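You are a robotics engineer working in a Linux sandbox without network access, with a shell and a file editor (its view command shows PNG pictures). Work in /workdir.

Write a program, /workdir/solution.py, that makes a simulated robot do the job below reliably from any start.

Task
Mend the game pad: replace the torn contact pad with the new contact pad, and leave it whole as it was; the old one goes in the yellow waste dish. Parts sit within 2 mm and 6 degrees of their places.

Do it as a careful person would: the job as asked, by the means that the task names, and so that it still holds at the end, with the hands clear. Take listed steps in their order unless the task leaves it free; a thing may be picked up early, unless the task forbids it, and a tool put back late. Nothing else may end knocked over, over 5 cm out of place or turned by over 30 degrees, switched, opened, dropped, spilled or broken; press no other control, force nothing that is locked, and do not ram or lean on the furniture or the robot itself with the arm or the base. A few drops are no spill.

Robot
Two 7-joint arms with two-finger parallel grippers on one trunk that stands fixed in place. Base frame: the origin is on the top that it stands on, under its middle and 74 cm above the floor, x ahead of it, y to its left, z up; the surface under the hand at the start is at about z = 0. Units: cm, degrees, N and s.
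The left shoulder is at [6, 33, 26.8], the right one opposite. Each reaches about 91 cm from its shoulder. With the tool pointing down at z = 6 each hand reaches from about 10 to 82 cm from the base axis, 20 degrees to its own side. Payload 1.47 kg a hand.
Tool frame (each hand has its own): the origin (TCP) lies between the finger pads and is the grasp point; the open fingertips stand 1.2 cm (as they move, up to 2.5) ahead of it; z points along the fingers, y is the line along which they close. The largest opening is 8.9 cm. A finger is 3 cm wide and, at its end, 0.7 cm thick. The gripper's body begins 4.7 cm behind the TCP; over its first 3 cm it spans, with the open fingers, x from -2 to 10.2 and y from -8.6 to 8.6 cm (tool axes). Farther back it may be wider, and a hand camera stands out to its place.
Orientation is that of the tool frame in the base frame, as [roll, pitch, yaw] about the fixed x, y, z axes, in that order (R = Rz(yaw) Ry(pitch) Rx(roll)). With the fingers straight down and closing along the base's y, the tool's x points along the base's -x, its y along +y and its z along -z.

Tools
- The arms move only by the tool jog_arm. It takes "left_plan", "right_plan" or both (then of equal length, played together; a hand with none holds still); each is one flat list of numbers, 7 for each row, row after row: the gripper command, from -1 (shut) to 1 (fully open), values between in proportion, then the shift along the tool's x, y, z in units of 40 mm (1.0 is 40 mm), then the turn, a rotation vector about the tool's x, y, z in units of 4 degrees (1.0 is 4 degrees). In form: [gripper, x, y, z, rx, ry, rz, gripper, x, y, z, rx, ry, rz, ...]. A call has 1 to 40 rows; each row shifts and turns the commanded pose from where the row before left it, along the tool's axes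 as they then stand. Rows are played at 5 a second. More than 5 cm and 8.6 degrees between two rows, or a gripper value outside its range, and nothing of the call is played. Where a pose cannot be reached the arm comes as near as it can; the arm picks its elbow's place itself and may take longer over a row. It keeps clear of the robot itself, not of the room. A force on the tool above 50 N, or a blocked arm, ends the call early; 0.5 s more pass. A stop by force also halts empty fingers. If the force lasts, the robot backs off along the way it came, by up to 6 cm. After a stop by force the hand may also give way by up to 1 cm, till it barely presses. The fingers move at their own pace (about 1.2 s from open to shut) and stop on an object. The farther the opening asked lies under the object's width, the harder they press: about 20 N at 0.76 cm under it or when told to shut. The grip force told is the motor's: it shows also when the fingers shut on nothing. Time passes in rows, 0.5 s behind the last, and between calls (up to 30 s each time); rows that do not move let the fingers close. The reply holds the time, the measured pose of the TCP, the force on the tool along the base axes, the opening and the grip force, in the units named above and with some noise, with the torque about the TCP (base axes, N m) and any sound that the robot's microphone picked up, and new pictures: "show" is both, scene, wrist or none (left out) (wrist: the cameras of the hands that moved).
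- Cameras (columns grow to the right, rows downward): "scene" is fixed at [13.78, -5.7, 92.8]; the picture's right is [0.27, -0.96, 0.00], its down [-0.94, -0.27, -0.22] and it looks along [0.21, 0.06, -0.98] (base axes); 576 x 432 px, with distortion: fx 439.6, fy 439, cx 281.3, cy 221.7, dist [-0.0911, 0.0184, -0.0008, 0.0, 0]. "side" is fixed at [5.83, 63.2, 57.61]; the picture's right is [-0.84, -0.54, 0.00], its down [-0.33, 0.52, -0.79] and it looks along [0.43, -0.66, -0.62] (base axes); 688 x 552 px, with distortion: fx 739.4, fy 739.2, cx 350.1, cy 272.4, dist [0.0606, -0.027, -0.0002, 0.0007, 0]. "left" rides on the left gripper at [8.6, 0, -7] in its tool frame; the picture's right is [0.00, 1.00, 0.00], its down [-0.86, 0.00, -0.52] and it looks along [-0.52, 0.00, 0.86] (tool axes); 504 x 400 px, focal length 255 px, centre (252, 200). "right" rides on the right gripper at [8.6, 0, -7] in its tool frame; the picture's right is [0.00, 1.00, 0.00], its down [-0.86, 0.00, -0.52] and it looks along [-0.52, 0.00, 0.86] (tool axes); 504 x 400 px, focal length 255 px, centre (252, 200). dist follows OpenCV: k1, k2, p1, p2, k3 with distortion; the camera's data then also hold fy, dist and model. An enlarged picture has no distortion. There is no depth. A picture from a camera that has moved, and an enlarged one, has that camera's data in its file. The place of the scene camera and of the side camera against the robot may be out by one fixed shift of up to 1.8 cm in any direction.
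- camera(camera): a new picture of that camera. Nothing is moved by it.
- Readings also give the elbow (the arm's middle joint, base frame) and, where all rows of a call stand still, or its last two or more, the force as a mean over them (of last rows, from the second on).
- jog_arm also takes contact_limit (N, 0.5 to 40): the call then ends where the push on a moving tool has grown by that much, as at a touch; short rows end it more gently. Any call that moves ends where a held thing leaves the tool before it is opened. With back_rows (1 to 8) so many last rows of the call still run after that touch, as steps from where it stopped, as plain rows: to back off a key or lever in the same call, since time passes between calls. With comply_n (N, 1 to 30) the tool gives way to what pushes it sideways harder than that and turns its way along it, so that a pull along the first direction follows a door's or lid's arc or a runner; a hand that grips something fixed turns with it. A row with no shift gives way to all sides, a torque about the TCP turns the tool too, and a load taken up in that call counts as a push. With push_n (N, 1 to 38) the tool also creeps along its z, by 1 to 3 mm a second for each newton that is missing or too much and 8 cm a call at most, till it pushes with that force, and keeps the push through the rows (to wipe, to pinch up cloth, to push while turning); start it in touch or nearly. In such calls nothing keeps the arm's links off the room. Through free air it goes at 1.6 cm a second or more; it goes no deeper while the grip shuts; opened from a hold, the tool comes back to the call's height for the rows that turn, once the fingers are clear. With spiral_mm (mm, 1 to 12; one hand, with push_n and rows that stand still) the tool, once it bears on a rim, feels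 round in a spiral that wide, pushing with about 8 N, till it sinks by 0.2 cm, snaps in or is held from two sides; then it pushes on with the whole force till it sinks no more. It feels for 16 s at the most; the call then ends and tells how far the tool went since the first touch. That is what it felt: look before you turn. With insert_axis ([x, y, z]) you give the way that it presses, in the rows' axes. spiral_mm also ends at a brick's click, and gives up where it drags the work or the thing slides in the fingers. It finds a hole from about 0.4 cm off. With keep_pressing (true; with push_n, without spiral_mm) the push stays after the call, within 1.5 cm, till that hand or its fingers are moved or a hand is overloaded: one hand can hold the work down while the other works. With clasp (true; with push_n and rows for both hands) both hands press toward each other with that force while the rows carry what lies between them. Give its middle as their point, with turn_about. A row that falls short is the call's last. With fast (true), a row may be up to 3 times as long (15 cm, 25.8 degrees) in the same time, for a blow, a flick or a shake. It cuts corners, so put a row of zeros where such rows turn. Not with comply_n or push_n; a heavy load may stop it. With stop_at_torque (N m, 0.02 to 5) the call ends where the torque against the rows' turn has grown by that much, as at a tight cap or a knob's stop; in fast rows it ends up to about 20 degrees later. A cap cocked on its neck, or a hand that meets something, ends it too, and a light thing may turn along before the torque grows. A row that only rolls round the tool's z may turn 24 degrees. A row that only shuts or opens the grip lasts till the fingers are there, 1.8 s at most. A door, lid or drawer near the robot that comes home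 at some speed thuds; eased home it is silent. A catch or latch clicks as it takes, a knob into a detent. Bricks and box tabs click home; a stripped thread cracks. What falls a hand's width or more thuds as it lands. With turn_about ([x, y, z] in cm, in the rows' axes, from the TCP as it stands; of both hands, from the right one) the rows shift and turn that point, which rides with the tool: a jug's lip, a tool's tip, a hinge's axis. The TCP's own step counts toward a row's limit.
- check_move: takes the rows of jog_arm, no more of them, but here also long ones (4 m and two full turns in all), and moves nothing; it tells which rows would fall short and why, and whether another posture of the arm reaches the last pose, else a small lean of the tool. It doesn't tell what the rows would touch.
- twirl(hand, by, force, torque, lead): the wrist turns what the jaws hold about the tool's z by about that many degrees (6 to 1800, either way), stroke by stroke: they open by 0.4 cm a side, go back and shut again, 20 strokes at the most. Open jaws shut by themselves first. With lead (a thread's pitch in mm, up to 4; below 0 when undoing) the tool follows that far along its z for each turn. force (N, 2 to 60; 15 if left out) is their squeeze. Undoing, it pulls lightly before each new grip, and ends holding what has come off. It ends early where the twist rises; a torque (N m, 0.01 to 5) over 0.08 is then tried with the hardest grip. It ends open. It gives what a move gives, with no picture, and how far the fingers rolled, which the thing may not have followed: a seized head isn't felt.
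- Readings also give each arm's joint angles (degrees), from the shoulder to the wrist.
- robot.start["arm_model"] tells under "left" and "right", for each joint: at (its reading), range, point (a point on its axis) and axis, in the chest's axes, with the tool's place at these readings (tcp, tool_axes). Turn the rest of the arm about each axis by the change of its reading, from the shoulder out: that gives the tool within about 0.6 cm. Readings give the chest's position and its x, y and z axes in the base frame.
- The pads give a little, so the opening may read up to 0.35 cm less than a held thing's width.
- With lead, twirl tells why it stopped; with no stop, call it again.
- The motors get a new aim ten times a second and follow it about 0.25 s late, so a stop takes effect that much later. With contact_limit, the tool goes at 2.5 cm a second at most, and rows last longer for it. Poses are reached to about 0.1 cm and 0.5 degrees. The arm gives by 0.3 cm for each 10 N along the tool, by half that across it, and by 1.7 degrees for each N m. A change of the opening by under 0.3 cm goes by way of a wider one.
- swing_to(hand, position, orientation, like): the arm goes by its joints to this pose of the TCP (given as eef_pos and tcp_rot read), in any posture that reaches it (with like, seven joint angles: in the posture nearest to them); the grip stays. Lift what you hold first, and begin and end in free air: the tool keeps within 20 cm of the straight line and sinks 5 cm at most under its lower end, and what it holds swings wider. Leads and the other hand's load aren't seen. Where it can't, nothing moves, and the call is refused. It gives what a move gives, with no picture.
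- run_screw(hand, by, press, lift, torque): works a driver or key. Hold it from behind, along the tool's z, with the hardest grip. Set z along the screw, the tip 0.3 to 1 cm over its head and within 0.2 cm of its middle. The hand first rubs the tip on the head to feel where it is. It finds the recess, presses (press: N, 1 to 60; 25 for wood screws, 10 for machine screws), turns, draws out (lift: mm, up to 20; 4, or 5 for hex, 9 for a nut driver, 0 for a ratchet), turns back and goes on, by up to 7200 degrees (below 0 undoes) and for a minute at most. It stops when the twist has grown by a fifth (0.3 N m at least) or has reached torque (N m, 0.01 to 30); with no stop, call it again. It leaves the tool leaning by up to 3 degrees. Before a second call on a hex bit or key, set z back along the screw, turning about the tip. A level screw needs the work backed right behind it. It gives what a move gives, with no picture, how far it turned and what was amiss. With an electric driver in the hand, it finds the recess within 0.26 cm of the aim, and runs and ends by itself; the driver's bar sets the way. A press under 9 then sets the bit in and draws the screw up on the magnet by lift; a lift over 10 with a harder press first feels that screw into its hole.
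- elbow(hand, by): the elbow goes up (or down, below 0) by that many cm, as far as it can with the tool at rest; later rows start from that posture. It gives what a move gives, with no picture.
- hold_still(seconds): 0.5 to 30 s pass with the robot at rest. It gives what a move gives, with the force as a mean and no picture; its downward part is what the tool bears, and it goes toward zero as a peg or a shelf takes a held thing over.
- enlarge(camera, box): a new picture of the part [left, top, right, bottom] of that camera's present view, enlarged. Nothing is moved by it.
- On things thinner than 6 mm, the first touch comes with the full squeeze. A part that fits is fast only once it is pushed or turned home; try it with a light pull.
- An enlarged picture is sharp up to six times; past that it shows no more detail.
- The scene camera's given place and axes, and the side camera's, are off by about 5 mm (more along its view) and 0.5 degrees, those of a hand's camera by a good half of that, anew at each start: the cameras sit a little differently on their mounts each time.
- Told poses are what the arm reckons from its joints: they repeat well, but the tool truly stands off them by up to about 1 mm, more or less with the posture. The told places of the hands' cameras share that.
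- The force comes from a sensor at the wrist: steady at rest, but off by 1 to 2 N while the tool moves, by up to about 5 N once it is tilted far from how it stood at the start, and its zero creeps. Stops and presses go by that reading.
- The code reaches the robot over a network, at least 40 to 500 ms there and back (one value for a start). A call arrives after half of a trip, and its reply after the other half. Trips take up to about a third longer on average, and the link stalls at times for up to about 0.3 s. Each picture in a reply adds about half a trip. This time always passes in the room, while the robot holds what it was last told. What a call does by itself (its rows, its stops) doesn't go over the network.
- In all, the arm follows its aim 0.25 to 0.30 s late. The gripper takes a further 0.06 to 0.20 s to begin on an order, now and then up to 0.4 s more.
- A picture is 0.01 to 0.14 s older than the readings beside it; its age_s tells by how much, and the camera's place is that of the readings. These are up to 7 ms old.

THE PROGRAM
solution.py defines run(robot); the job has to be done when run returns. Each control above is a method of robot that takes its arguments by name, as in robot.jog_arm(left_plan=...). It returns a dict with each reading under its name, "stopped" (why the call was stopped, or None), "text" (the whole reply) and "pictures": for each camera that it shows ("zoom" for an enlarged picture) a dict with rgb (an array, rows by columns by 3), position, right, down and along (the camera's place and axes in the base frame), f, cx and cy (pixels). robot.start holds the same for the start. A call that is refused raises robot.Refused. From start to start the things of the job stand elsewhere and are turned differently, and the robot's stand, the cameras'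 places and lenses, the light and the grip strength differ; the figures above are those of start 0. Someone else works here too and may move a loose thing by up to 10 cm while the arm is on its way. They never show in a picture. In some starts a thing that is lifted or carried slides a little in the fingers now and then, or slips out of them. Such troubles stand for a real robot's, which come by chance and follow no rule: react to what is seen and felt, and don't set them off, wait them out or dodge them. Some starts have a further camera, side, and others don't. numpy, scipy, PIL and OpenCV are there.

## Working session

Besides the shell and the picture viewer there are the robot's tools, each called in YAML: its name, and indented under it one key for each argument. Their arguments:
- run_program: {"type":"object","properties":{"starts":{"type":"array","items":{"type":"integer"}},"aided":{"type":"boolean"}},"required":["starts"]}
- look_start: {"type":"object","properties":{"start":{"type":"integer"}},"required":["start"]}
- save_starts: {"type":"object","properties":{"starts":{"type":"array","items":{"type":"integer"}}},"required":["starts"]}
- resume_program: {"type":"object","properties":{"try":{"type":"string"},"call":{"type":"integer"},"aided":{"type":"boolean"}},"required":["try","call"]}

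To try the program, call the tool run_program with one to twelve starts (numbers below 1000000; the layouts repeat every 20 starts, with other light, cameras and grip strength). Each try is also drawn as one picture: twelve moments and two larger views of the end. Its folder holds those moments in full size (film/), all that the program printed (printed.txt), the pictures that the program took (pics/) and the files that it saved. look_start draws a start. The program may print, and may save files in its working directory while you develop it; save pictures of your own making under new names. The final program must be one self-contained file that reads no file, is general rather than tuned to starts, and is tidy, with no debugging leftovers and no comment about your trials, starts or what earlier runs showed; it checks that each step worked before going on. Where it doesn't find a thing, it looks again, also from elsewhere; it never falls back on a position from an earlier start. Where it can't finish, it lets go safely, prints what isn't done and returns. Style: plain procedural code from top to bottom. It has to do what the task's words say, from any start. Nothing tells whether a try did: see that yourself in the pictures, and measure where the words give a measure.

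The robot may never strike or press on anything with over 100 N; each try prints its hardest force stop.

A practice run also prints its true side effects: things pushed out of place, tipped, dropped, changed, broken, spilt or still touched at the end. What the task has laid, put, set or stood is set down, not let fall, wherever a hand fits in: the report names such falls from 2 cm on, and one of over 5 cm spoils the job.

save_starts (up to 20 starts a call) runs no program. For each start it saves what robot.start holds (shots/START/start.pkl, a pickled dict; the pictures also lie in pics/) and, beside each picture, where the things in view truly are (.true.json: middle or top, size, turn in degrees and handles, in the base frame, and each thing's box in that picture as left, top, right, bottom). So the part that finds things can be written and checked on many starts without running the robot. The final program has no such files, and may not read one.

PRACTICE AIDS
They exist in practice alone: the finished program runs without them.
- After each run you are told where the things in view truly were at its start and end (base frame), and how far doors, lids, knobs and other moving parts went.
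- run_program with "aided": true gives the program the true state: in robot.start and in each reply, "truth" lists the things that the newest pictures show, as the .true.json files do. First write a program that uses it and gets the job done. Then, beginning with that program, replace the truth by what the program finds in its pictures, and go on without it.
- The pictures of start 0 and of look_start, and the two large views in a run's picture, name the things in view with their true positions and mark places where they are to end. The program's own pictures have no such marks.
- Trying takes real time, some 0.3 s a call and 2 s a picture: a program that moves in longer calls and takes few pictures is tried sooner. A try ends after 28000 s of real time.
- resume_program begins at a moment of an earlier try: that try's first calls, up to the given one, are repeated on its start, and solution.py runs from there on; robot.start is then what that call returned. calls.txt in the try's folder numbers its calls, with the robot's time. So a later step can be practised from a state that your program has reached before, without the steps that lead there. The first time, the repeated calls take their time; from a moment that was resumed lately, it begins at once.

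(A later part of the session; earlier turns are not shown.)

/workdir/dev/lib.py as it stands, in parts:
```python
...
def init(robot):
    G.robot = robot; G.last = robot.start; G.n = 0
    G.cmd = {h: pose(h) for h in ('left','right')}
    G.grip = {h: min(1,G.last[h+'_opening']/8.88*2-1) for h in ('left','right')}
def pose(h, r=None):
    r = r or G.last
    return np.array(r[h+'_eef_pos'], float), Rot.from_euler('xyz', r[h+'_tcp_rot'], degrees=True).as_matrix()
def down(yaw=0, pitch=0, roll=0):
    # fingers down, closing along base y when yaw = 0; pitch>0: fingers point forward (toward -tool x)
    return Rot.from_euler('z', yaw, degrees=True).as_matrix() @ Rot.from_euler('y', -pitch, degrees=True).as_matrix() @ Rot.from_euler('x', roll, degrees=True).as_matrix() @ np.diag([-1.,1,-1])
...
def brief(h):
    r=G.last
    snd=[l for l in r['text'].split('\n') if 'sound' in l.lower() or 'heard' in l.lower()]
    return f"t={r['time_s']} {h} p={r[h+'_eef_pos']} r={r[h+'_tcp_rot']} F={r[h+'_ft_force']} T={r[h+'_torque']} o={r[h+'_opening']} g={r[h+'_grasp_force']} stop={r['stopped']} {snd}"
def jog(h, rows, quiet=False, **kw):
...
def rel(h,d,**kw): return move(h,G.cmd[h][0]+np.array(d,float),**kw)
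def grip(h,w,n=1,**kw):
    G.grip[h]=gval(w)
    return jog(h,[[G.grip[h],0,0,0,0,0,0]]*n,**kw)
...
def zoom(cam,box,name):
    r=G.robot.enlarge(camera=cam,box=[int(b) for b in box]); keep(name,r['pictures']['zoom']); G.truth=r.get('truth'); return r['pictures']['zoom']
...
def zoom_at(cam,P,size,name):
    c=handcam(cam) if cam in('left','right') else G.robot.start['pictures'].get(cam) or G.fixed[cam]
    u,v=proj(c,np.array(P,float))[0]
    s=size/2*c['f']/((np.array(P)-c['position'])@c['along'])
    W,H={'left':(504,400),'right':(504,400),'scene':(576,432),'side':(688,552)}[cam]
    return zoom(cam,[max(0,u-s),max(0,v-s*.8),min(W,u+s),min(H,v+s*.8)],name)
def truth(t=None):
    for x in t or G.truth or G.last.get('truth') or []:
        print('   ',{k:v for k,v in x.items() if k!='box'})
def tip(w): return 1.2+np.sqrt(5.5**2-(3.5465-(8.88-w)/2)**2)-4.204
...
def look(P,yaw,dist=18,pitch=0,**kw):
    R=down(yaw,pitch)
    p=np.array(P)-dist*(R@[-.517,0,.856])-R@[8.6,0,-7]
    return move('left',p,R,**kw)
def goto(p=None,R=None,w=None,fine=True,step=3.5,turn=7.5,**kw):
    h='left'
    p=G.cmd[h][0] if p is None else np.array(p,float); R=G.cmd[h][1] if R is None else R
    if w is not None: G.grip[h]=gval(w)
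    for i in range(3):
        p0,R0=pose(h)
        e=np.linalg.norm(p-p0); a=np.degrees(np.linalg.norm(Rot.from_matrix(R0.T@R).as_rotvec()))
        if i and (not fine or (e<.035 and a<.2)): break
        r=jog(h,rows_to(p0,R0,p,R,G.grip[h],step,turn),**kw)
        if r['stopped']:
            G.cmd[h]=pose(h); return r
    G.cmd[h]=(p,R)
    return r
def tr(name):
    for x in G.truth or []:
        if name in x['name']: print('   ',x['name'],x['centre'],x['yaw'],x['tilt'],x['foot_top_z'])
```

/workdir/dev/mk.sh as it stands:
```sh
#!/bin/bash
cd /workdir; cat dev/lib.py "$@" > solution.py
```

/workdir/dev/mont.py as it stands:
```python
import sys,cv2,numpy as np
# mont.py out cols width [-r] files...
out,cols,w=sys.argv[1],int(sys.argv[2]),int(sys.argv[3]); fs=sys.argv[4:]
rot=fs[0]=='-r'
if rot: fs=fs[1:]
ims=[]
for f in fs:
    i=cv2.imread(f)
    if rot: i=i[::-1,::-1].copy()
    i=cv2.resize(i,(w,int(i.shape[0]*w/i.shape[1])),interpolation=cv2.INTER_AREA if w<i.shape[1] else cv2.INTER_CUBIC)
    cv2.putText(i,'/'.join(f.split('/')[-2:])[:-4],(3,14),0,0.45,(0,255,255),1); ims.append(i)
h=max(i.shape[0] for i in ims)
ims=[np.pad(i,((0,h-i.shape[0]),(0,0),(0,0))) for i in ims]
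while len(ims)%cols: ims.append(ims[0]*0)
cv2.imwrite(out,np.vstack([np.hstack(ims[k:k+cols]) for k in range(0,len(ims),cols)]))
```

```bash
cd /workdir; sed -e 's/the force on the tool changed.*got//' -e 's/ T=\[[^]]*\]//' -e 's/stop=None \[\]//' -e 's/left //' runs/006_start0/printed.txt | grep -v "{'name" ; cd runs/006_start0; python3 ../../dev/mont.py ../../pics/m.png 5 400 cell_?.png keyL_?.png motL_?.png frame_?.png board_?.png;  python3 ../../dev/mont.py ../../pics/m2.png 2 900 noframe.png noboard.png bare.png torn.png
```

```text
t=93.6 p=[35.01, 5.99, 13.94] r=[179.9, -0.3, -90.1] F=[0.0, -0.2, 0.1] o=8.85 g=0.0 
== cell
t=94.9 p=[34.91, 5.96, 10.0] r=[179.8, 0.2, -90.2] F=[0.0, -0.3, 0.2] o=8.85 g=0.1 
t=96.6 p=[37.02, 6.05, 8.99] r=[-179.9, 0.0, -89.5] F=[0.1, -0.2, 0.0] o=3.96 g=0.0 
t=97.7 p=[37.05, 5.92, 9.12] r=[-179.9, 0.0, -90.2] F=[0.4, -0.2, 0.1] o=3.96 g=0.1 
t=98.8 p=[36.99, 6.02, 8.88] r=[-179.9, 0.0, -90.2] F=[0.2, -0.4, -0.1] o=3.96 g=0.0 
t=100.7 p=[37.0, 6.03, 6.42] r=[180.0, 0.1, -89.7] F=[0.0, -0.2, 0.4] o=3.96 g=0.1 
t=101.8 p=[36.98, 6.01, 6.31] r=[-180.0, 0.0, -90.2] F=[0.0, -0.3, -0.1] o=3.96 g=0.1 
t=103.0 p=[36.98, 6.01, 6.42] r=[-180.0, 0.0, -90.2] F=[0.1, -0.1, 0.2] o=3.96 g=0.1 
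t=105.1 p=[36.99, 6.01, 6.43] r=[180.0, 0.0, -89.8] F=[0.2, -0.1, 0.1] o=3.21 g=9.4 
t=106.9 p=[37.03, 5.94, 6.67] r=[180.0, 0.0, -89.7] F=[0.0, 0.0, -0.2] o=3.21 g=9.9 stop=None ['heard: pop']
t=108.2 p=[37.0, 5.96, 7.0] r=[180.0, 0.0, -89.7] F=[0.2, -0.3, 0.1] o=3.21 g=9.7 
t=109.9 p=[36.93, 6.0, 9.46] r=[180.0, 0.0, -89.8] F=[0.0, -0.3, -0.2] o=3.21 g=10.0 
    pouch cell [36.9, 6.0, 7.0] -90.0 0 [6.6, 7.4]
t=112.3 p=[44.07, 20.03, 9.26] r=[179.9, -0.1, -89.8] F=[0.0, -0.2, 0.1] o=3.21 g=9.7 
t=113.7 p=[44.01, 19.98, 4.41] r=[-179.9, -0.1, -90.4] F=[0.0, -0.3, -0.3] o=3.21 g=9.9 
t=116.6 p=[44.05, 19.99, 3.26] r=[-179.9, -0.1, -90.4] F=[0.2, -0.4, 0.3] o=3.21 g=9.7 stop=stopped in row 10 (left hand):  []
    pouch cell [44.0, 20.0, 0.8] -91.0 0 [0.4, 1.2]
t=118.4 p=[44.04, 19.99, 3.25] r=[-179.9, -0.1, -90.4] F=[0.1, -0.6, 0.0] o=4.23 g=0.1 
t=120.2 p=[44.04, 19.98, 8.25] r=[-179.9, -0.1, -90.4] F=[0.3, -0.5, 0.3] o=4.23 g=0.1 
    pouch cell [44.0, 19.8, 0.8] -91.0 17 [0.0, 1.5]
== keyL
t=121.8 p=[44.02, 19.95, 10.02] r=[-179.9, -0.1, -90.4] F=[0.0, -0.1, 0.0] o=4.23 g=0.1 
t=125.1 p=[40.52, 9.78, 8.96] r=[179.9, 0.0, 180.0] F=[0.0, -0.2, 0.0] o=3.15 g=0.0 
t=126.2 p=[40.54, 9.83, 8.97] r=[-180.0, 0.0, -179.8] F=[0.1, -0.3, -0.2] o=3.15 g=0.0 
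t=127.4 p=[40.41, 9.82, 8.96] r=[-180.0, 0.0, 179.7] F=[0.0, -0.3, -0.1] o=3.15 g=0.0 
t=129.6 p=[40.48, 9.81, 5.71] r=[179.9, -0.1, -179.8] F=[-0.1, -0.4, 0.1] o=3.15 g=0.0 
t=130.7 p=[40.51, 9.78, 5.6] r=[179.9, -0.1, -179.8] F=[0.0, -0.2, 0.4] o=3.15 g=0.1 
t=131.8 p=[40.52, 9.79, 5.59] r=[-179.6, 0.1, 179.7] F=[0.2, -0.3, 0.4] o=3.15 g=0.0 
t=134.3 p=[40.52, 9.84, 5.68] r=[-179.6, 0.1, 179.7] F=[-0.1, -0.4, 0.2] o=2.4 g=10.2 
t=136.2 p=[40.51, 9.82, 5.89] r=[-179.6, 0.1, 179.7] F=[-0.1, -0.5, 0.1] o=2.4 g=9.4 stop=None ['heard: pop']
t=137.5 p=[40.51, 9.85, 6.24] r=[-179.6, 0.1, 179.7] F=[-0.1, -0.2, -0.1] o=2.4 g=9.0 
t=139.2 p=[40.55, 9.81, 8.73] r=[-179.6, 0.1, 179.7] F=[0.1, -0.5, -0.2] o=2.4 g=9.8 
    arrow key rubber [37.0, 1.6, 2.5] -90.0 0 [2.2, 2.8]
    shoulder key [39.2, 9.8, 6.2] -90.0 0 [5.2, 7.1]
    shoulder key [39.1, 2.2, 3.1] -90.0 0 [2.2, 4.0]
t=141.1 p=[44.97, 15.56, 8.6] r=[179.9, -0.2, -179.7] F=[-0.2, -0.8, 0.0] o=2.4 g=10.1 
t=142.4 p=[45.01, 15.44, 5.07] r=[-179.9, 0.3, 179.7] F=[0.2, -0.4, 0.1] o=2.4 g=9.6 
t=146.0 p=[45.06, 15.43, 3.48] r=[-179.9, 0.3, 179.8] F=[0.2, -0.3, 0.6] o=2.4 g=10.0 stop=stopped in row 14 (left hand):  []
    arrow key rubber [37.0, 1.6, 2.5] -90.0 0 [2.2, 2.8]
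    shoulder key [43.7, 15.4, 0.9] -90.0 0 [0.0, 1.8]
    shoulder key [39.1, 2.2, 3.1] -90.0 0 [2.2, 4.0]
t=148.0 p=[45.05, 15.43, 3.47] r=[-179.9, 0.3, 179.8] F=[0.2, -0.3, 0.0] o=3.45 g=0.0 
t=149.7 p=[44.99, 15.46, 8.48] r=[-179.9, 0.3, 179.8] F=[0.2, -0.3, -0.1] o=3.45 g=0.1 
    arrow key rubber [37.0, 1.6, 2.5] -90.0 0 [2.2, 2.8]
    shoulder key [43.7, 15.4, 0.9] -90.0 0 [0.0, 1.8]
    shoulder key [39.1, 2.2, 3.1] -90.0 0 [2.2, 4.0]
== keyR
t=151.4 p=[45.07, 15.42, 10.0] r=[-179.9, 0.3, 179.8] F=[0.3, -0.2, 0.2] o=3.45 g=0.1 
t=153.3 p=[40.48, 2.21, 8.94] r=[179.9, 0.1, 179.9] F=[0.3, -0.3, -0.2] o=3.15 g=0.0 
t=154.4 p=[40.47, 2.24, 9.05] r=[-180.0, 0.2, 179.9] F=[-0.1, -0.6, 0.2] o=3.15 g=0.1 
t=155.6 p=[40.5, 2.2, 8.94] r=[-179.9, -0.4, 179.9] F=[0.3, -0.4, -0.7] o=3.15 g=0.0 
t=157.8 p=[40.56, 2.19, 5.71] r=[179.9, 0.0, -179.7] F=[0.2, -0.3, -0.2] o=3.15 g=0.1 
t=158.9 p=[40.43, 2.16, 5.6] r=[179.9, 0.0, 179.8] F=[0.2, -0.1, 0.2] o=3.15 g=0.0 
t=160.0 p=[40.55, 2.2, 5.61] r=[179.9, 0.0, 179.8] F=[0.0, -0.4, 0.3] o=3.15 g=0.1 
t=162.0 p=[40.54, 2.24, 5.63] r=[-179.9, 0.1, -179.7] F=[0.3, -0.1, 0.4] o=2.4 g=10.0 
t=163.8 p=[40.55, 2.23, 5.91] r=[-179.9, 0.1, -179.7] F=[0.1, -0.2, -0.2] o=2.4 g=9.9 stop=None ['heard: pop']
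t=165.2 p=[40.52, 2.24, 6.24] r=[-179.9, 0.2, -179.7] F=[0.2, -0.3, -0.1] o=2.4 g=10.1 
t=166.9 p=[40.52, 2.2, 8.68] r=[-179.9, 0.1, -179.7] F=[0.4, -0.5, 0.1] o=2.4 g=9.9 
    arrow key rubber [37.0, 1.6, 2.5] -90.0 0 [2.2, 2.8]
    shoulder key [43.7, 15.4, 0.9] -90.0 0 [0.0, 1.8]
    shoulder key [39.1, 2.2, 6.2] -90.0 0 [5.3, 7.1]
t=168.9 p=[45.03, 8.11, 8.66] r=[-179.8, -0.3, 179.9] F=[0.1, -0.3, 0.0] o=2.4 g=9.5 
t=170.2 p=[45.01, 7.91, 5.09] r=[-179.9, 0.2, 179.9] F=[0.1, -0.6, 0.2] o=2.4 g=9.2 
t=173.8 p=[45.02, 7.94, 3.4] r=[180.0, 0.2, 179.9] F=[0.3, -0.6, 0.7] o=2.4 g=9.2 stop=stopped in row 14 (left hand):  []
    arrow key rubber [37.0, 1.6, 2.5] -90.0 0 [2.2, 2.8]
    shoulder key [43.7, 15.4, 0.9] -90.0 0 [0.0, 1.8]
    shoulder key [43.6, 7.9, 0.9] -90.0 0 [0.0, 1.8]
t=175.9 p=[45.02, 7.95, 3.39] r=[180.0, 0.2, 179.9] F=[0.1, -0.2, 0.0] o=3.45 g=0.1 
t=177.6 p=[44.96, 7.96, 8.39] r=[-179.9, 0.2, 179.9] F=[-0.1, -0.3, 0.3] o=3.45 g=0.1 
    arrow key rubber [37.0, 1.6, 2.5] -90.0 0 [2.2, 2.8]
    shoulder key [43.7, 15.4, 0.9] -90.0 0 [0.0, 1.8]
    shoulder key [43.6, 7.9, 0.9] -90.0 0 [0.0, 1.8]
== motL
t=179.3 p=[45.01, 7.88, 10.0] r=[179.8, 0.3, 179.9] F=[0.5, -0.7, -0.1] o=3.45 g=0.1 
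t=181.0 p=[32.86, 11.35, 9.05] r=[179.9, 0.1, 179.9] F=[0.0, -0.6, 0.1] o=2.43 g=0.1 
t=182.0 p=[32.87, 11.25, 8.92] r=[179.9, -0.1, 179.9] F=[0.1, -0.4, 0.2] o=2.43 g=0.0 
t=183.1 p=[32.95, 11.35, 9.02] r=[179.9, -0.1, 179.9] F=[-0.1, -0.3, 0.2] o=2.43 g=0.0 
t=185.4 p=[32.89, 11.3, 5.35] r=[-179.7, -0.1, -179.6] F=[0.0, -0.2, 0.0] o=2.43 g=0.1 
t=186.5 p=[32.88, 11.29, 5.34] r=[179.8, -0.2, 179.9] F=[0.2, -0.2, 0.1] o=2.43 g=0.0 
t=187.6 p=[32.87, 11.26, 5.22] r=[-179.9, 0.4, 179.9] F=[0.2, -0.3, 0.2] o=2.43 g=0.0 
t=190.1 p=[32.92, 11.27, 5.23] r=[-179.8, 0.4, 179.9] F=[0.5, -0.4, 0.2] o=1.59 g=9.9 stop=None ['heard: pop']
t=192.0 p=[32.91, 11.3, 5.55] r=[-179.8, 0.4, 179.9] F=[-0.1, -0.3, 0.0] o=1.59 g=9.8 
t=193.3 p=[32.91, 11.31, 5.85] r=[-179.9, 0.4, 179.9] F=[0.2, -0.2, 0.0] o=1.59 g=10.1 
t=194.9 p=[32.9, 11.22, 8.37] r=[-179.8, 0.4, 179.9] F=[0.1, -0.2, -0.1] o=1.59 g=9.2 
    rumble motor [33.8, 11.2, 6.1] -90.0 0 [5.3, 6.8]
    rumble motor [33.8, 0.7, 3.0] -90.0 0 [2.2, 3.7]
t=197.2 p=[29.95, 21.56, 8.28] r=[-180.0, -0.1, 179.9] F=[0.1, -0.6, -0.1] o=1.59 g=10.2 
t=198.4 p=[30.04, 21.45, 4.71] r=[-180.0, 0.0, -179.6] F=[0.1, -0.2, 0.2] o=1.59 g=9.7 
t=201.5 p=[30.06, 21.51, 3.42] r=[-180.0, -0.1, -179.6] F=[-0.1, -0.1, 0.7] o=1.59 g=9.4 stop=stopped in row 11 (left hand):  []
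    rumble motor [30.9, 21.5, 1.2] -90.0 0 [0.4, 1.9]
    rumble motor [33.8, 0.7, 3.0] -90.0 0 [2.2, 3.7]
t=203.6 p=[30.06, 21.51, 3.41] r=[-180.0, -0.1, -179.6] F=[0.1, -0.4, 0.0] o=2.64 g=0.0 
t=205.3 p=[30.03, 21.51, 8.42] r=[-180.0, 0.0, -179.6] F=[-0.1, 0.0, 0.1] o=2.64 g=0.1 
    rumble motor [30.9, 21.5, 1.2] -90.0 0 [0.4, 1.9]
    rumble motor [33.8, 0.7, 3.0] -90.0 0 [2.2, 3.7]
== motR
t=206.9 p=[30.01, 21.5, 10.04] r=[-180.0, 0.0, -179.6] F=[-0.1, -0.7, 0.3] o=2.64 g=0.1 
t=209.2 p=[32.85, 0.66, 8.87] r=[179.9, -0.2, 180.0] F=[0.3, -0.4, 0.4] o=2.4 g=0.1 
t=210.3 p=[32.96, 0.77, 9.01] r=[180.0, -0.1, 180.0] F=[-0.1, -0.1, 0.1] o=2.4 g=0.0 
t=211.4 p=[32.83, 0.7, 8.99] r=[180.0, -0.1, 180.0] F=[0.0, -0.2, 0.3] o=2.4 g=0.0 
t=213.8 p=[32.87, 0.69, 5.33] r=[-179.8, 0.4, 180.0] F=[-0.2, -0.3, 0.5] o=2.4 g=0.0 
t=214.8 p=[32.99, 0.69, 5.36] r=[179.9, -0.2, 180.0] F=[0.1, -0.5, 0.1] o=2.4 g=0.0 
t=215.9 p=[32.9, 0.67, 5.26] r=[179.9, -0.2, 180.0] F=[-0.1, -0.1, 0.5] o=2.4 g=0.0 
t=217.9 p=[32.88, 0.71, 5.25] r=[179.7, 0.2, 180.0] F=[0.1, 0.3, 0.2] o=1.59 g=9.9 
t=219.7 p=[32.9, 0.69, 5.55] r=[179.7, 0.2, 180.0] F=[0.0, -0.1, 0.2] o=1.59 g=10.2 stop=None ['heard: pop']
t=221.0 p=[32.89, 0.72, 5.85] r=[179.7, 0.3, 180.0] F=[0.4, -0.2, 0.1] o=1.59 g=9.6 
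t=222.8 p=[32.87, 0.7, 8.32] r=[179.7, 0.3, 180.0] F=[-0.1, -0.3, 0.2] o=1.59 g=9.6 
    rumble motor [30.9, 21.5, 1.2] -90.0 0 [0.4, 1.9]
    rumble motor [33.8, 0.7, 6.0] -90.0 0 [5.3, 6.8]
t=225.1 p=[24.05, 12.06, 8.25] r=[-179.7, -0.3, 179.9] F=[0.2, -0.6, 0.2] o=1.59 g=9.9 
t=226.4 p=[24.02, 11.98, 4.69] r=[179.9, 0.2, 179.9] F=[0.2, -0.5, 0.3] o=1.59 g=9.9 
t=230.1 p=[24.04, 11.96, 3.04] r=[179.9, 0.2, -180.0] F=[-0.2, -0.4, 0.9] o=1.59 g=9.9 stop=stopped in row 14 (left hand):  []
    rumble motor [30.9, 21.5, 1.2] -90.0 0 [0.4, 1.9]
    rumble motor [25.0, 12.0, 0.8] -90.0 0 [0.0, 1.5]
t=232.6 p=[24.04, 11.96, 3.04] r=[179.9, 0.1, -180.0] F=[-0.3, -0.4, 0.3] o=2.64 g=0.0 
t=234.3 p=[23.99, 11.95, 8.08] r=[-180.0, 0.2, -180.0] F=[0.3, -0.2, 0.5] o=2.64 g=0.0 
    rumble motor [30.9, 21.5, 1.2] -90.0 0 [0.4, 1.9]
    rumble motor [25.0, 12.0, 0.8] -90.0 0 [0.0, 1.5]
t=236.1 p=[24.01, 11.98, 11.93] r=[-180.0, 0.2, 179.9] F=[0.0, -0.4, 0.5] o=2.64 g=0.1 
t=238.2 p=[40.79, 6.1, 10.98] r=[179.8, -31.0, -179.9] F=[-0.1, -0.6, 0.1] o=8.76 g=0.0 
== frame
t=239.8 p=[40.7, 6.01, 9.99] r=[179.8, -30.9, -179.9] F=[-0.2, -0.2, 0.1] o=8.76 g=0.0 
t=243.3 p=[37.03, 5.97, 9.03] r=[180.0, -0.3, -90.1] F=[0.0, -0.4, 0.5] o=4.35 g=0.0 
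t=244.4 p=[37.02, 5.95, 8.96] r=[179.8, 0.2, -90.1] F=[0.0, -0.6, 0.1] o=4.35 g=0.1 
t=245.5 p=[37.02, 6.1, 9.05] r=[180.0, -0.3, -89.6] F=[-0.2, -0.5, 0.0] o=4.35 g=0.1 
t=247.8 p=[37.01, 5.97, 5.66] r=[179.8, 0.2, -90.1] F=[0.0, -0.6, 0.4] o=4.35 g=0.0 
t=248.9 p=[36.92, 6.02, 5.63] r=[-179.6, -0.2, -90.1] F=[-0.1, -0.4, 0.4] o=4.35 g=0.0 
t=250.0 p=[37.02, 5.97, 5.67] r=[179.8, 0.2, -90.1] F=[0.0, -0.1, 0.3] o=4.35 g=0.1 
t=252.5 p=[37.02, 5.96, 5.69] r=[179.6, 0.2, -90.1] F=[-2.4, -0.9, 0.9] o=3.6 g=9.3 
t=254.4 p=[37.04, 5.96, 6.06] r=[179.7, 0.2, -90.1] F=[0.3, -0.2, 0.4] o=3.6 g=10.2 stop=None ['heard: pop']
t=255.7 p=[37.06, 5.95, 6.32] r=[179.7, 0.2, -90.1] F=[0.1, -0.4, 0.4] o=3.6 g=9.8 
t=257.4 p=[37.07, 5.95, 8.85] r=[179.8, 0.2, -90.1] F=[0.1, -0.3, 0.2] o=3.6 g=10.5 
    inner frame [37.0, 6.0, 6.6] -90.0 0 [6.2, 6.9]
t=259.9 p=[21.99, 1.02, 8.57] r=[-180.0, -0.2, -90.0] F=[0.1, -0.5, 0.2] o=3.6 g=9.5 
t=261.1 p=[22.03, 0.97, 4.24] r=[179.9, 0.0, -90.0] F=[0.1, -0.3, 0.2] o=3.6 g=9.8 
t=264.7 p=[22.02, 0.97, 2.64] r=[179.9, 0.0, -90.0] F=[-0.3, -0.5, 0.7] o=3.6 g=9.2 stop=stopped in row 13 (left hand):  []
    inner frame [22.0, 1.0, 0.3] -90.0 0 [0.0, 0.7]
t=266.8 p=[22.01, 0.98, 2.63] r=[179.9, 0.0, -90.0] F=[-0.5, -0.4, 0.4] o=4.56 g=0.0 
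t=268.5 p=[22.03, 1.01, 7.65] r=[179.9, 0.0, -90.0] F=[0.0, -0.6, 0.5] o=4.56 g=0.0 
    inner frame [22.0, 1.0, 0.3] -90.0 0 [0.0, 0.7]
t=270.3 p=[22.02, 0.99, 11.98] r=[180.0, -0.1, -90.0] F=[0.0, -0.7, 0.5] o=4.56 g=0.1 
t=273.9 p=[40.7, 6.0, 11.07] r=[-179.9, -30.7, -179.9] F=[0.0, -0.4, 0.3] o=8.85 g=0.1 
== board
t=275.4 p=[40.75, 5.98, 10.02] r=[179.6, -31.2, 179.9] F=[-0.2, -0.1, 0.4] o=8.85 g=0.0 
t=279.0 p=[36.97, 6.02, 9.03] r=[180.0, -0.1, -89.8] F=[0.2, -0.6, 0.1] o=4.23 g=0.1 
t=280.0 p=[36.99, 6.02, 8.93] r=[180.0, -0.1, -89.9] F=[-0.3, -0.1, 0.2] o=4.23 g=0.1 
t=281.1 p=[37.01, 5.89, 9.06] r=[180.0, -0.1, -89.9] F=[-0.2, -0.3, 0.2] o=4.29 g=0.2 
t=283.6 p=[37.02, 6.07, 5.14] r=[179.9, -0.1, -89.9] F=[0.1, -0.2, 0.4] o=4.23 g=0.1 
t=284.7 p=[36.98, 6.01, 5.12] r=[-179.6, 0.1, -90.3] F=[-0.1, -0.3, 0.4] o=4.23 g=0.1 
t=285.8 p=[36.99, 6.0, 5.27] r=[180.0, -0.1, -89.9] F=[0.1, -0.3, 0.3] o=4.29 g=0.2 
t=288.4 p=[37.01, 6.03, 5.25] r=[179.9, 0.2, -89.9] F=[-0.1, -0.2, 0.4] o=3.6 g=9.5 
t=290.2 p=[37.02, 5.95, 5.56] r=[179.9, 0.2, -89.9] F=[0.1, 0.1, 0.3] o=3.6 g=9.6 
t=291.6 p=[36.98, 5.94, 5.88] r=[179.9, 0.1, -89.9] F=[-0.1, 0.0, 0.2] o=3.6 g=10.0 
t=293.3 p=[37.03, 6.03, 8.29] r=[179.9, 0.1, -89.9] F=[-0.1, -0.2, 0.0] o=3.6 g=9.8 
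    game pad board [37.1, 6.0, 6.2] -90.0 0 [5.9, 6.4]
t=296.1 p=[37.72, 29.47, 8.2] r=[179.9, 0.1, -89.9] F=[-0.2, -0.2, 0.2] o=3.6 g=9.7 
t=297.4 p=[37.92, 29.45, 3.94] r=[179.9, 0.1, -89.9] F=[-0.1, -0.4, 0.2] o=3.6 g=10.0 
t=299.2 p=[37.91, 29.4, 3.51] r=[179.9, 0.2, -89.9] F=[-0.2, -0.6, 0.8] o=3.6 g=9.9 stop=stopped in row 5 (left hand):  []
    game pad board [37.9, 29.4, 1.4] -90.0 0 [1.2, 1.6]
t=301.6 p=[37.91, 29.4, 3.51] r=[179.9, 0.2, -89.9] F=[-0.1, -0.2, 0.3] o=4.56 g=0.1 
t=303.3 p=[37.85, 29.44, 8.54] r=[180.0, 0.2, -89.9] F=[-0.3, -0.3, 0.5] o=4.56 g=0.1 
    game pad board [37.9, 29.4, 1.4] -90.0 0 [1.2, 1.6]
t=304.9 p=[37.85, 29.53, 12.04] r=[-180.0, 0.1, -89.8] F=[0.3, -0.5, 0.3] o=4.56 g=0.0 
t=308.4 p=[40.67, 6.09, 11.11] r=[-179.7, -31.2, 179.5] F=[0.2, 0.2, 0.2] o=8.76 g=0.0 
```

View /workdir/pics/m.png

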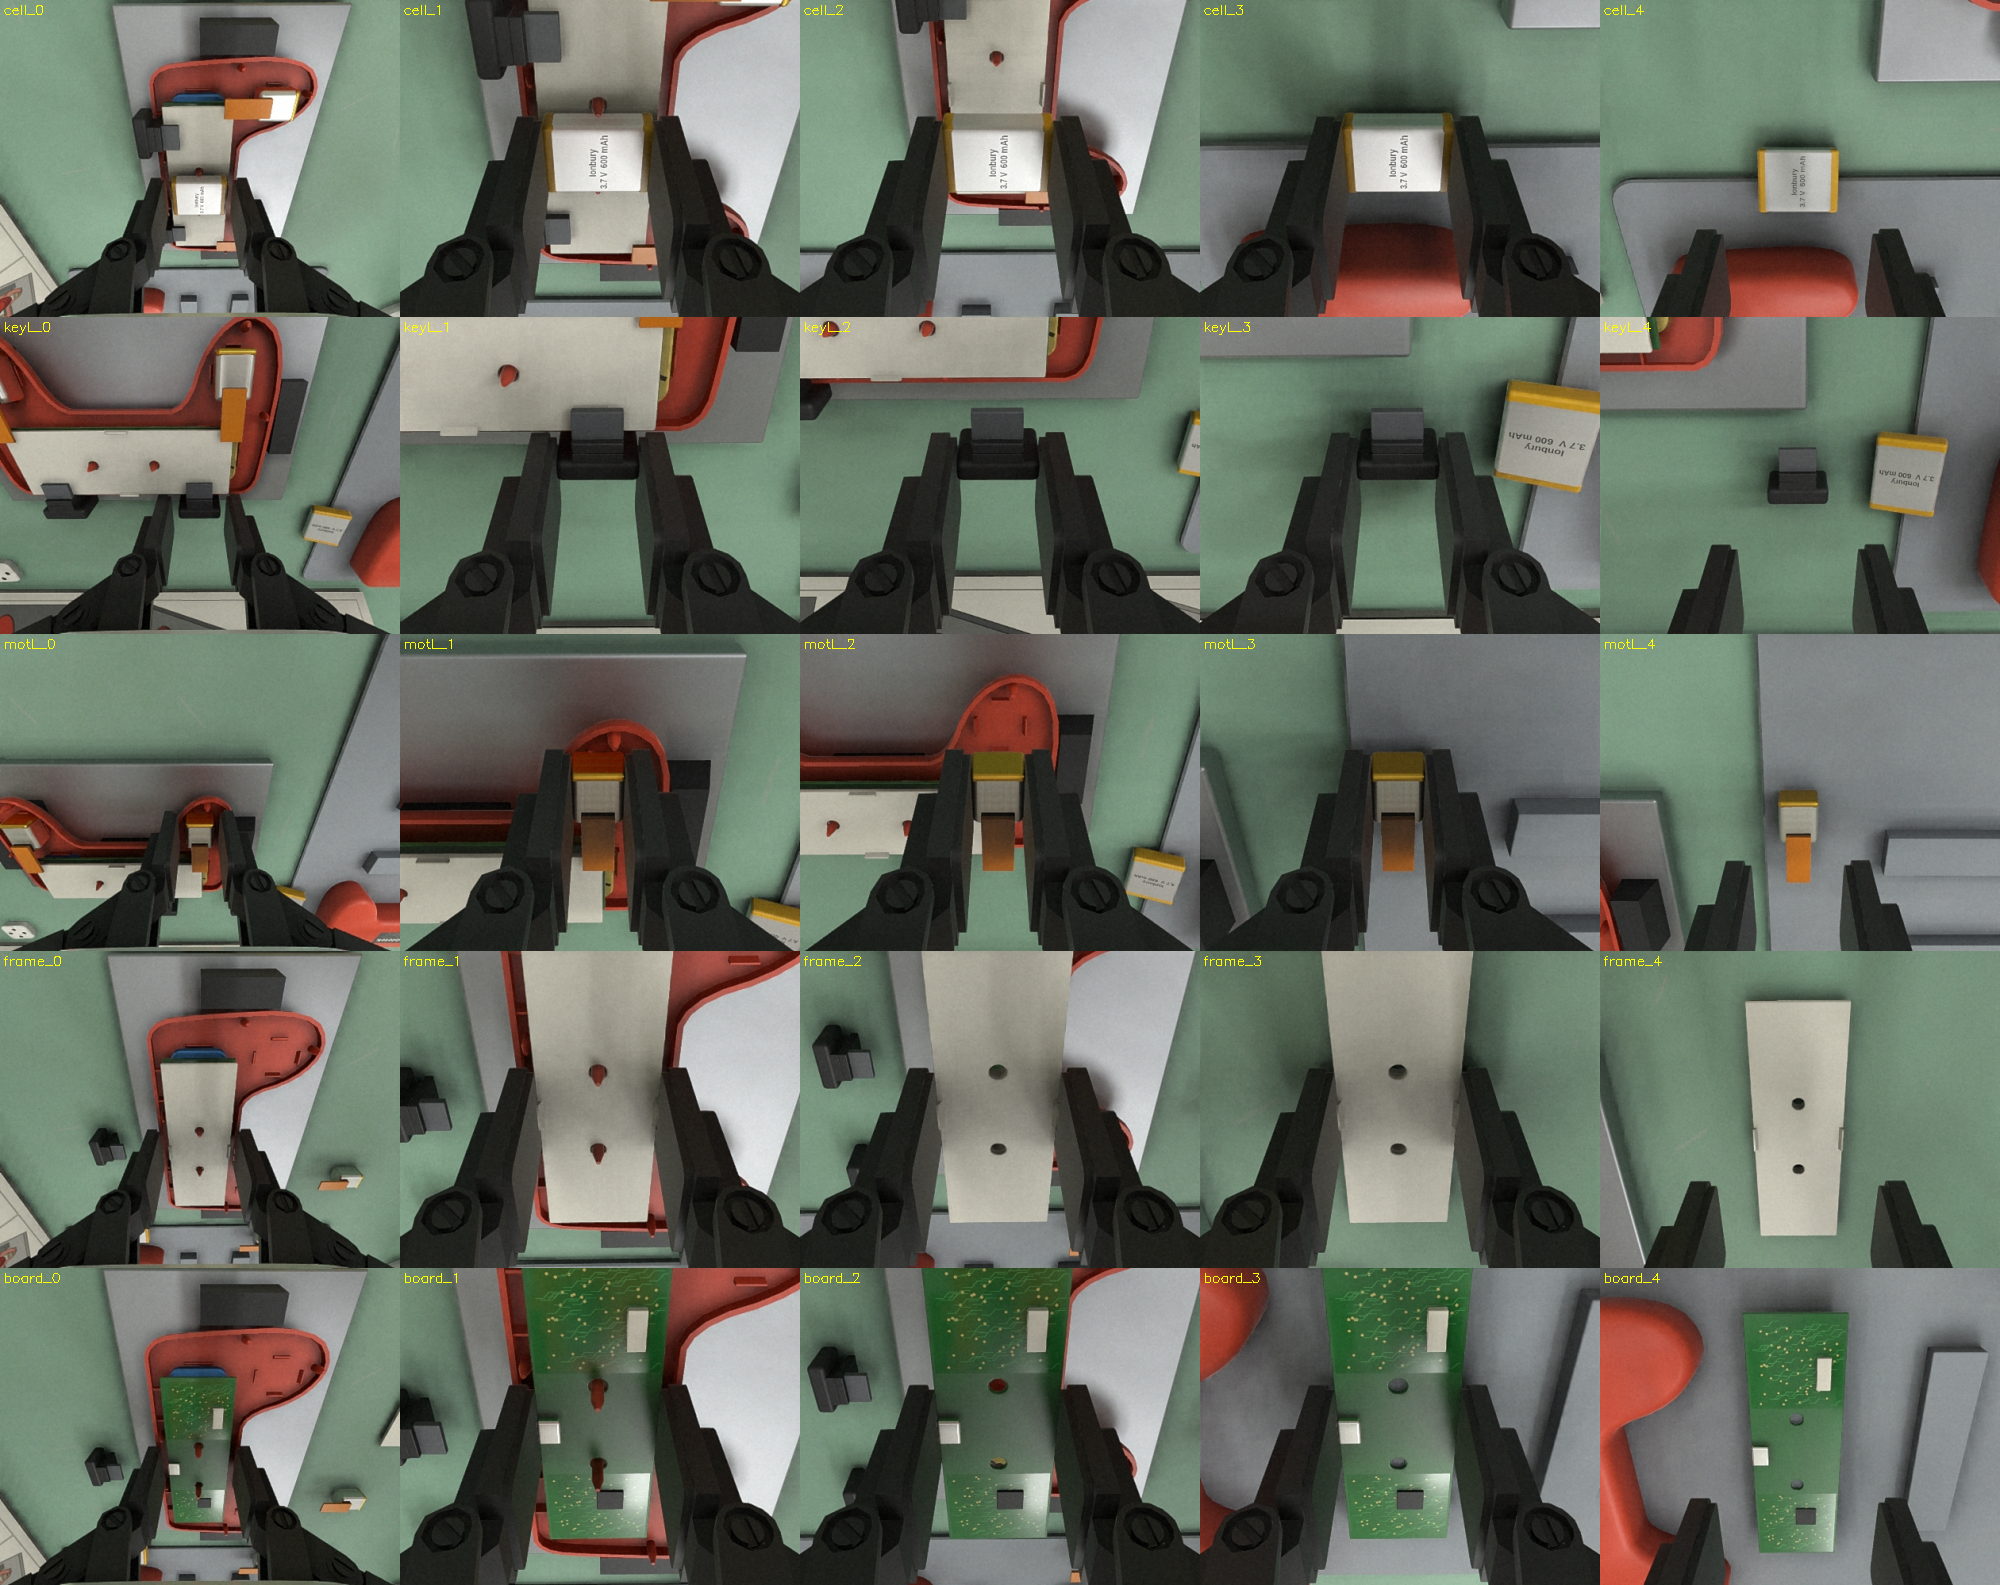

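View /workdir/pics/m2.png

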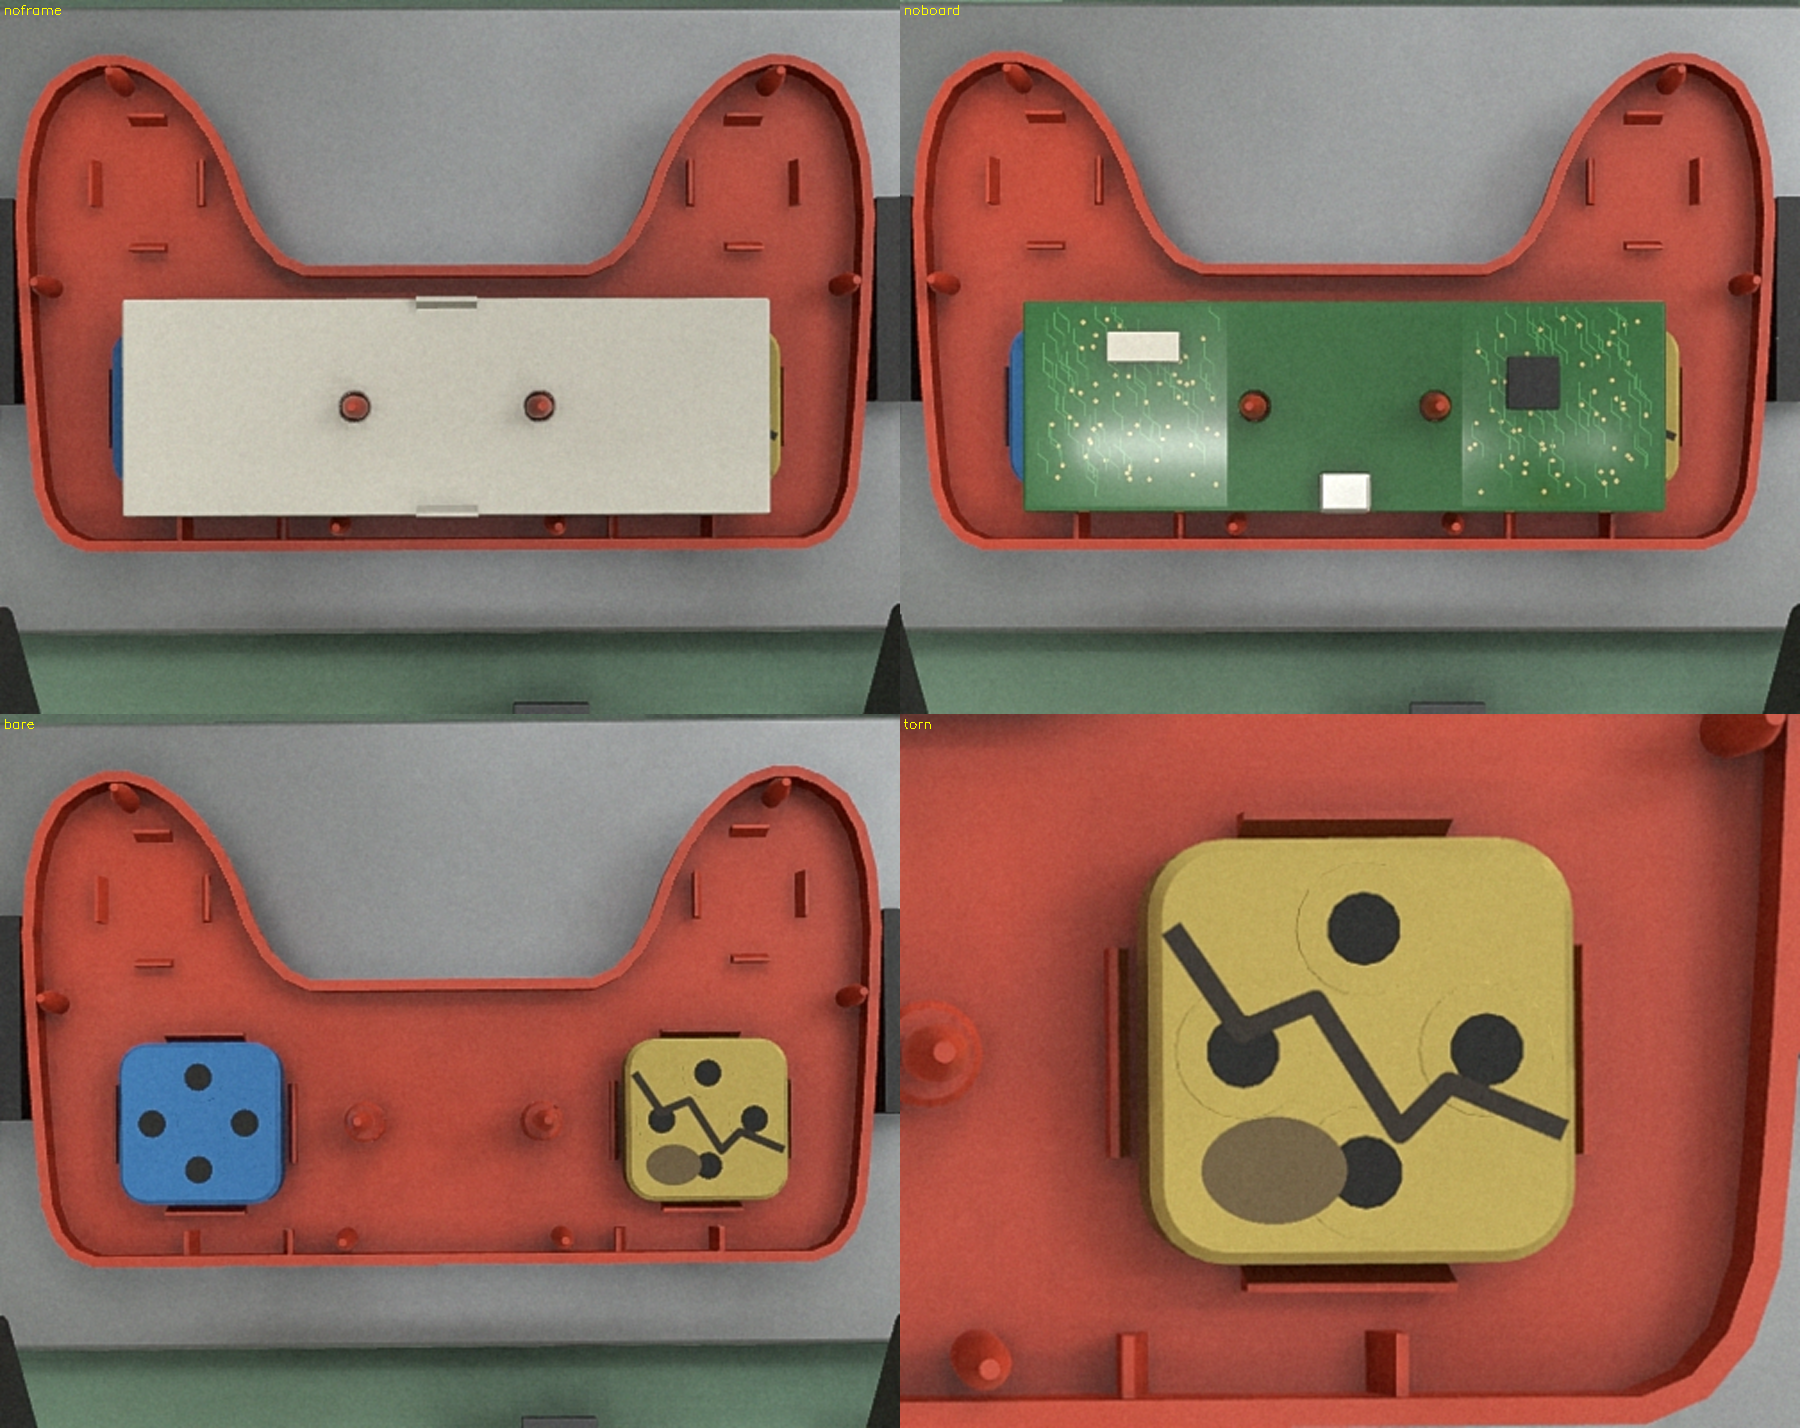

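```bash
cd /workdir; tail -1 runs/006_start0/calls.txt; python3 - <<'E'
s=open('/workdir/dev/lib.py').read()
s=s.replace('''return f"t={r['time_s']} {h} p={r[h+'_eef_pos']} r={r[h+'_tcp_rot']} F={r[h+'_ft_force']} T={r[h+'_torque']} o={r[h+'_opening']} g={r[h+'_grasp_force']} stop={r['stopped']} {snd}"''',
'''return f"t={r['time_s']} p={r[h+'_eef_pos']} r={r[h+'_tcp_rot']} F={r[h+'_ft_force']} o={r[h+'_opening']} g={r[h+'_grasp_force']} {(r['stopped'] or '')[:70]} {snd or ''}"''')
s=s.replace("for i in range(3):\n        p0,R0","for i in range(2):\n        p0,R0").replace("e<.035 and a<.2","e<.09 and a<.5")
open('/workdir/dev/lib.py','w').write(s)
E
cat > dev/e6.py <<'E'
O=np.array([37.0,6.0])
def pick(n,p,R,w,wo):
    print('== pick',n)
    goto([*pose('left')[0][:2],10],fine=False)
    goto([p[0],p[1],9],R,w=wo,fine=False)
    zoom('left',[126,80,378,280],n+'_a')
    goto(p,step=1,contact_limit=4)
    grip('left',w-.45,n=1)
    rel('left',[0,0,.4],hold=1)
    goto([p[0],p[1],9],step=1,fine=False)
    zoom('left',[126,150,378,350],n+'_b')
def put(n,p,yaw,wo,tn,up=1.3):
    print('== put',n)
    goto([p[0],p[1],9],down(yaw),fine=False)
    goto([p[0],p[1],p[2]+up],step=1)
    zoom('left',[126,150,378,350],n+'_c'); tr(tn)
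    rel('left',[0,0,-up-.3],contact_limit=3,step=.15)
    zoom('left',[126,150,378,350],n+'_d'); tr(tn)
    for i in range(2): rel('left',[0,0,-.1],hold=2)
    grip('left',wo,n=1)
    rel('left',[0,0,5],step=1.5)
    zoom('left',[126,80,378,280],n+'_e'); tr(tn)
def run(robot):
    init(robot)
    goto([37,10.4,12],down(0),fine=False)
    pick('torn',[37,10.4,2.5+tip(2.8)],down(0),2.8,3.4)
    goto([30.5,-11.3,9],down(22),fine=False)
    goto([30.5,-11.3,4.2],fine=False)
    rel('left',[0,0,-1.5],contact_limit=2,step=.15)
    grip('left',3.6); rel('left',[0,0,6],step=1.5); zoom('left',[126,80,378,280],'dish'); tr('torn')
    look([37,6,3.5],0,18,-31,w=8.8); zoom_at('left',[36,6,3.5],15,'empty');zoom_at('left',[37,10.4,2.5],6,'seat')
    goto(R=down(0),fine=False)
    pick('new',[50.4,-9.7,.3+tip(2.8)],down(4),2.8,4.2)
    put('new',[37,10.4,2.5+tip(2.8)],0,3.4,'new')
    pick('board',[37.9,29.4,1.2-.15+tip(3.6)],down(90),3.6,4.6)
    put('board',[37,6,2.75+tip(3.6)],90,4.3,'board',1.6)
    pick('frame',[22,1,.15+tip(3.6)],down(90),3.6,4.6)
    put('frame',[37,6,3.25+tip(3.6)],90,4.3,'frame')
    pick('motL',[30.05,21.5,1.0+tip(1.6)],down(0),1.6,2.8)
    put('motL',[32.9,11.3,2.8+tip(1.6)],0,2.4,'motor')
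    pick('motR',[24.05,11.96,.6+tip(1.6)],down(0),1.6,2.8)
    put('motR',[32.9,.7,2.8+tip(1.6)],0,2.4,'motor')
    pick('keyL',[45.05,15.43,.95+tip(2.4)],down(0),2.4,3.5)
    put('keyL',[40.5,9.8,3.15+tip(2.4)],0,3.1,'shoulder')
    pick('keyR',[45.02,7.95,.95+tip(2.4)],down(0),2.4,3.5)
    put('keyR',[40.5,2.2,3.15+tip(2.4)],0,3.1,'shoulder')
    R=down(89,17); pick('cell',np.array([44,19.8,.75])-(R[:,2]*(tip(3.2)-.1)),R,3.2,4.4)
    put('cell',[37,6,3.9+tip(3.2)],90,4,'cell')
    pick('rear',[47.55,31.09,3.25],down(90),4.6,6.5)
    put('rear',[37.05,6,5.45],90,6.2,'rear',2)
    look([36,6,3.5],0,22,25,w=8.8); zoom_at('left',[36,6,3.5],18,'end');truth()
E
dev/mk.sh dev/e6.py
```

```text
220 309.3 s enlarge
```

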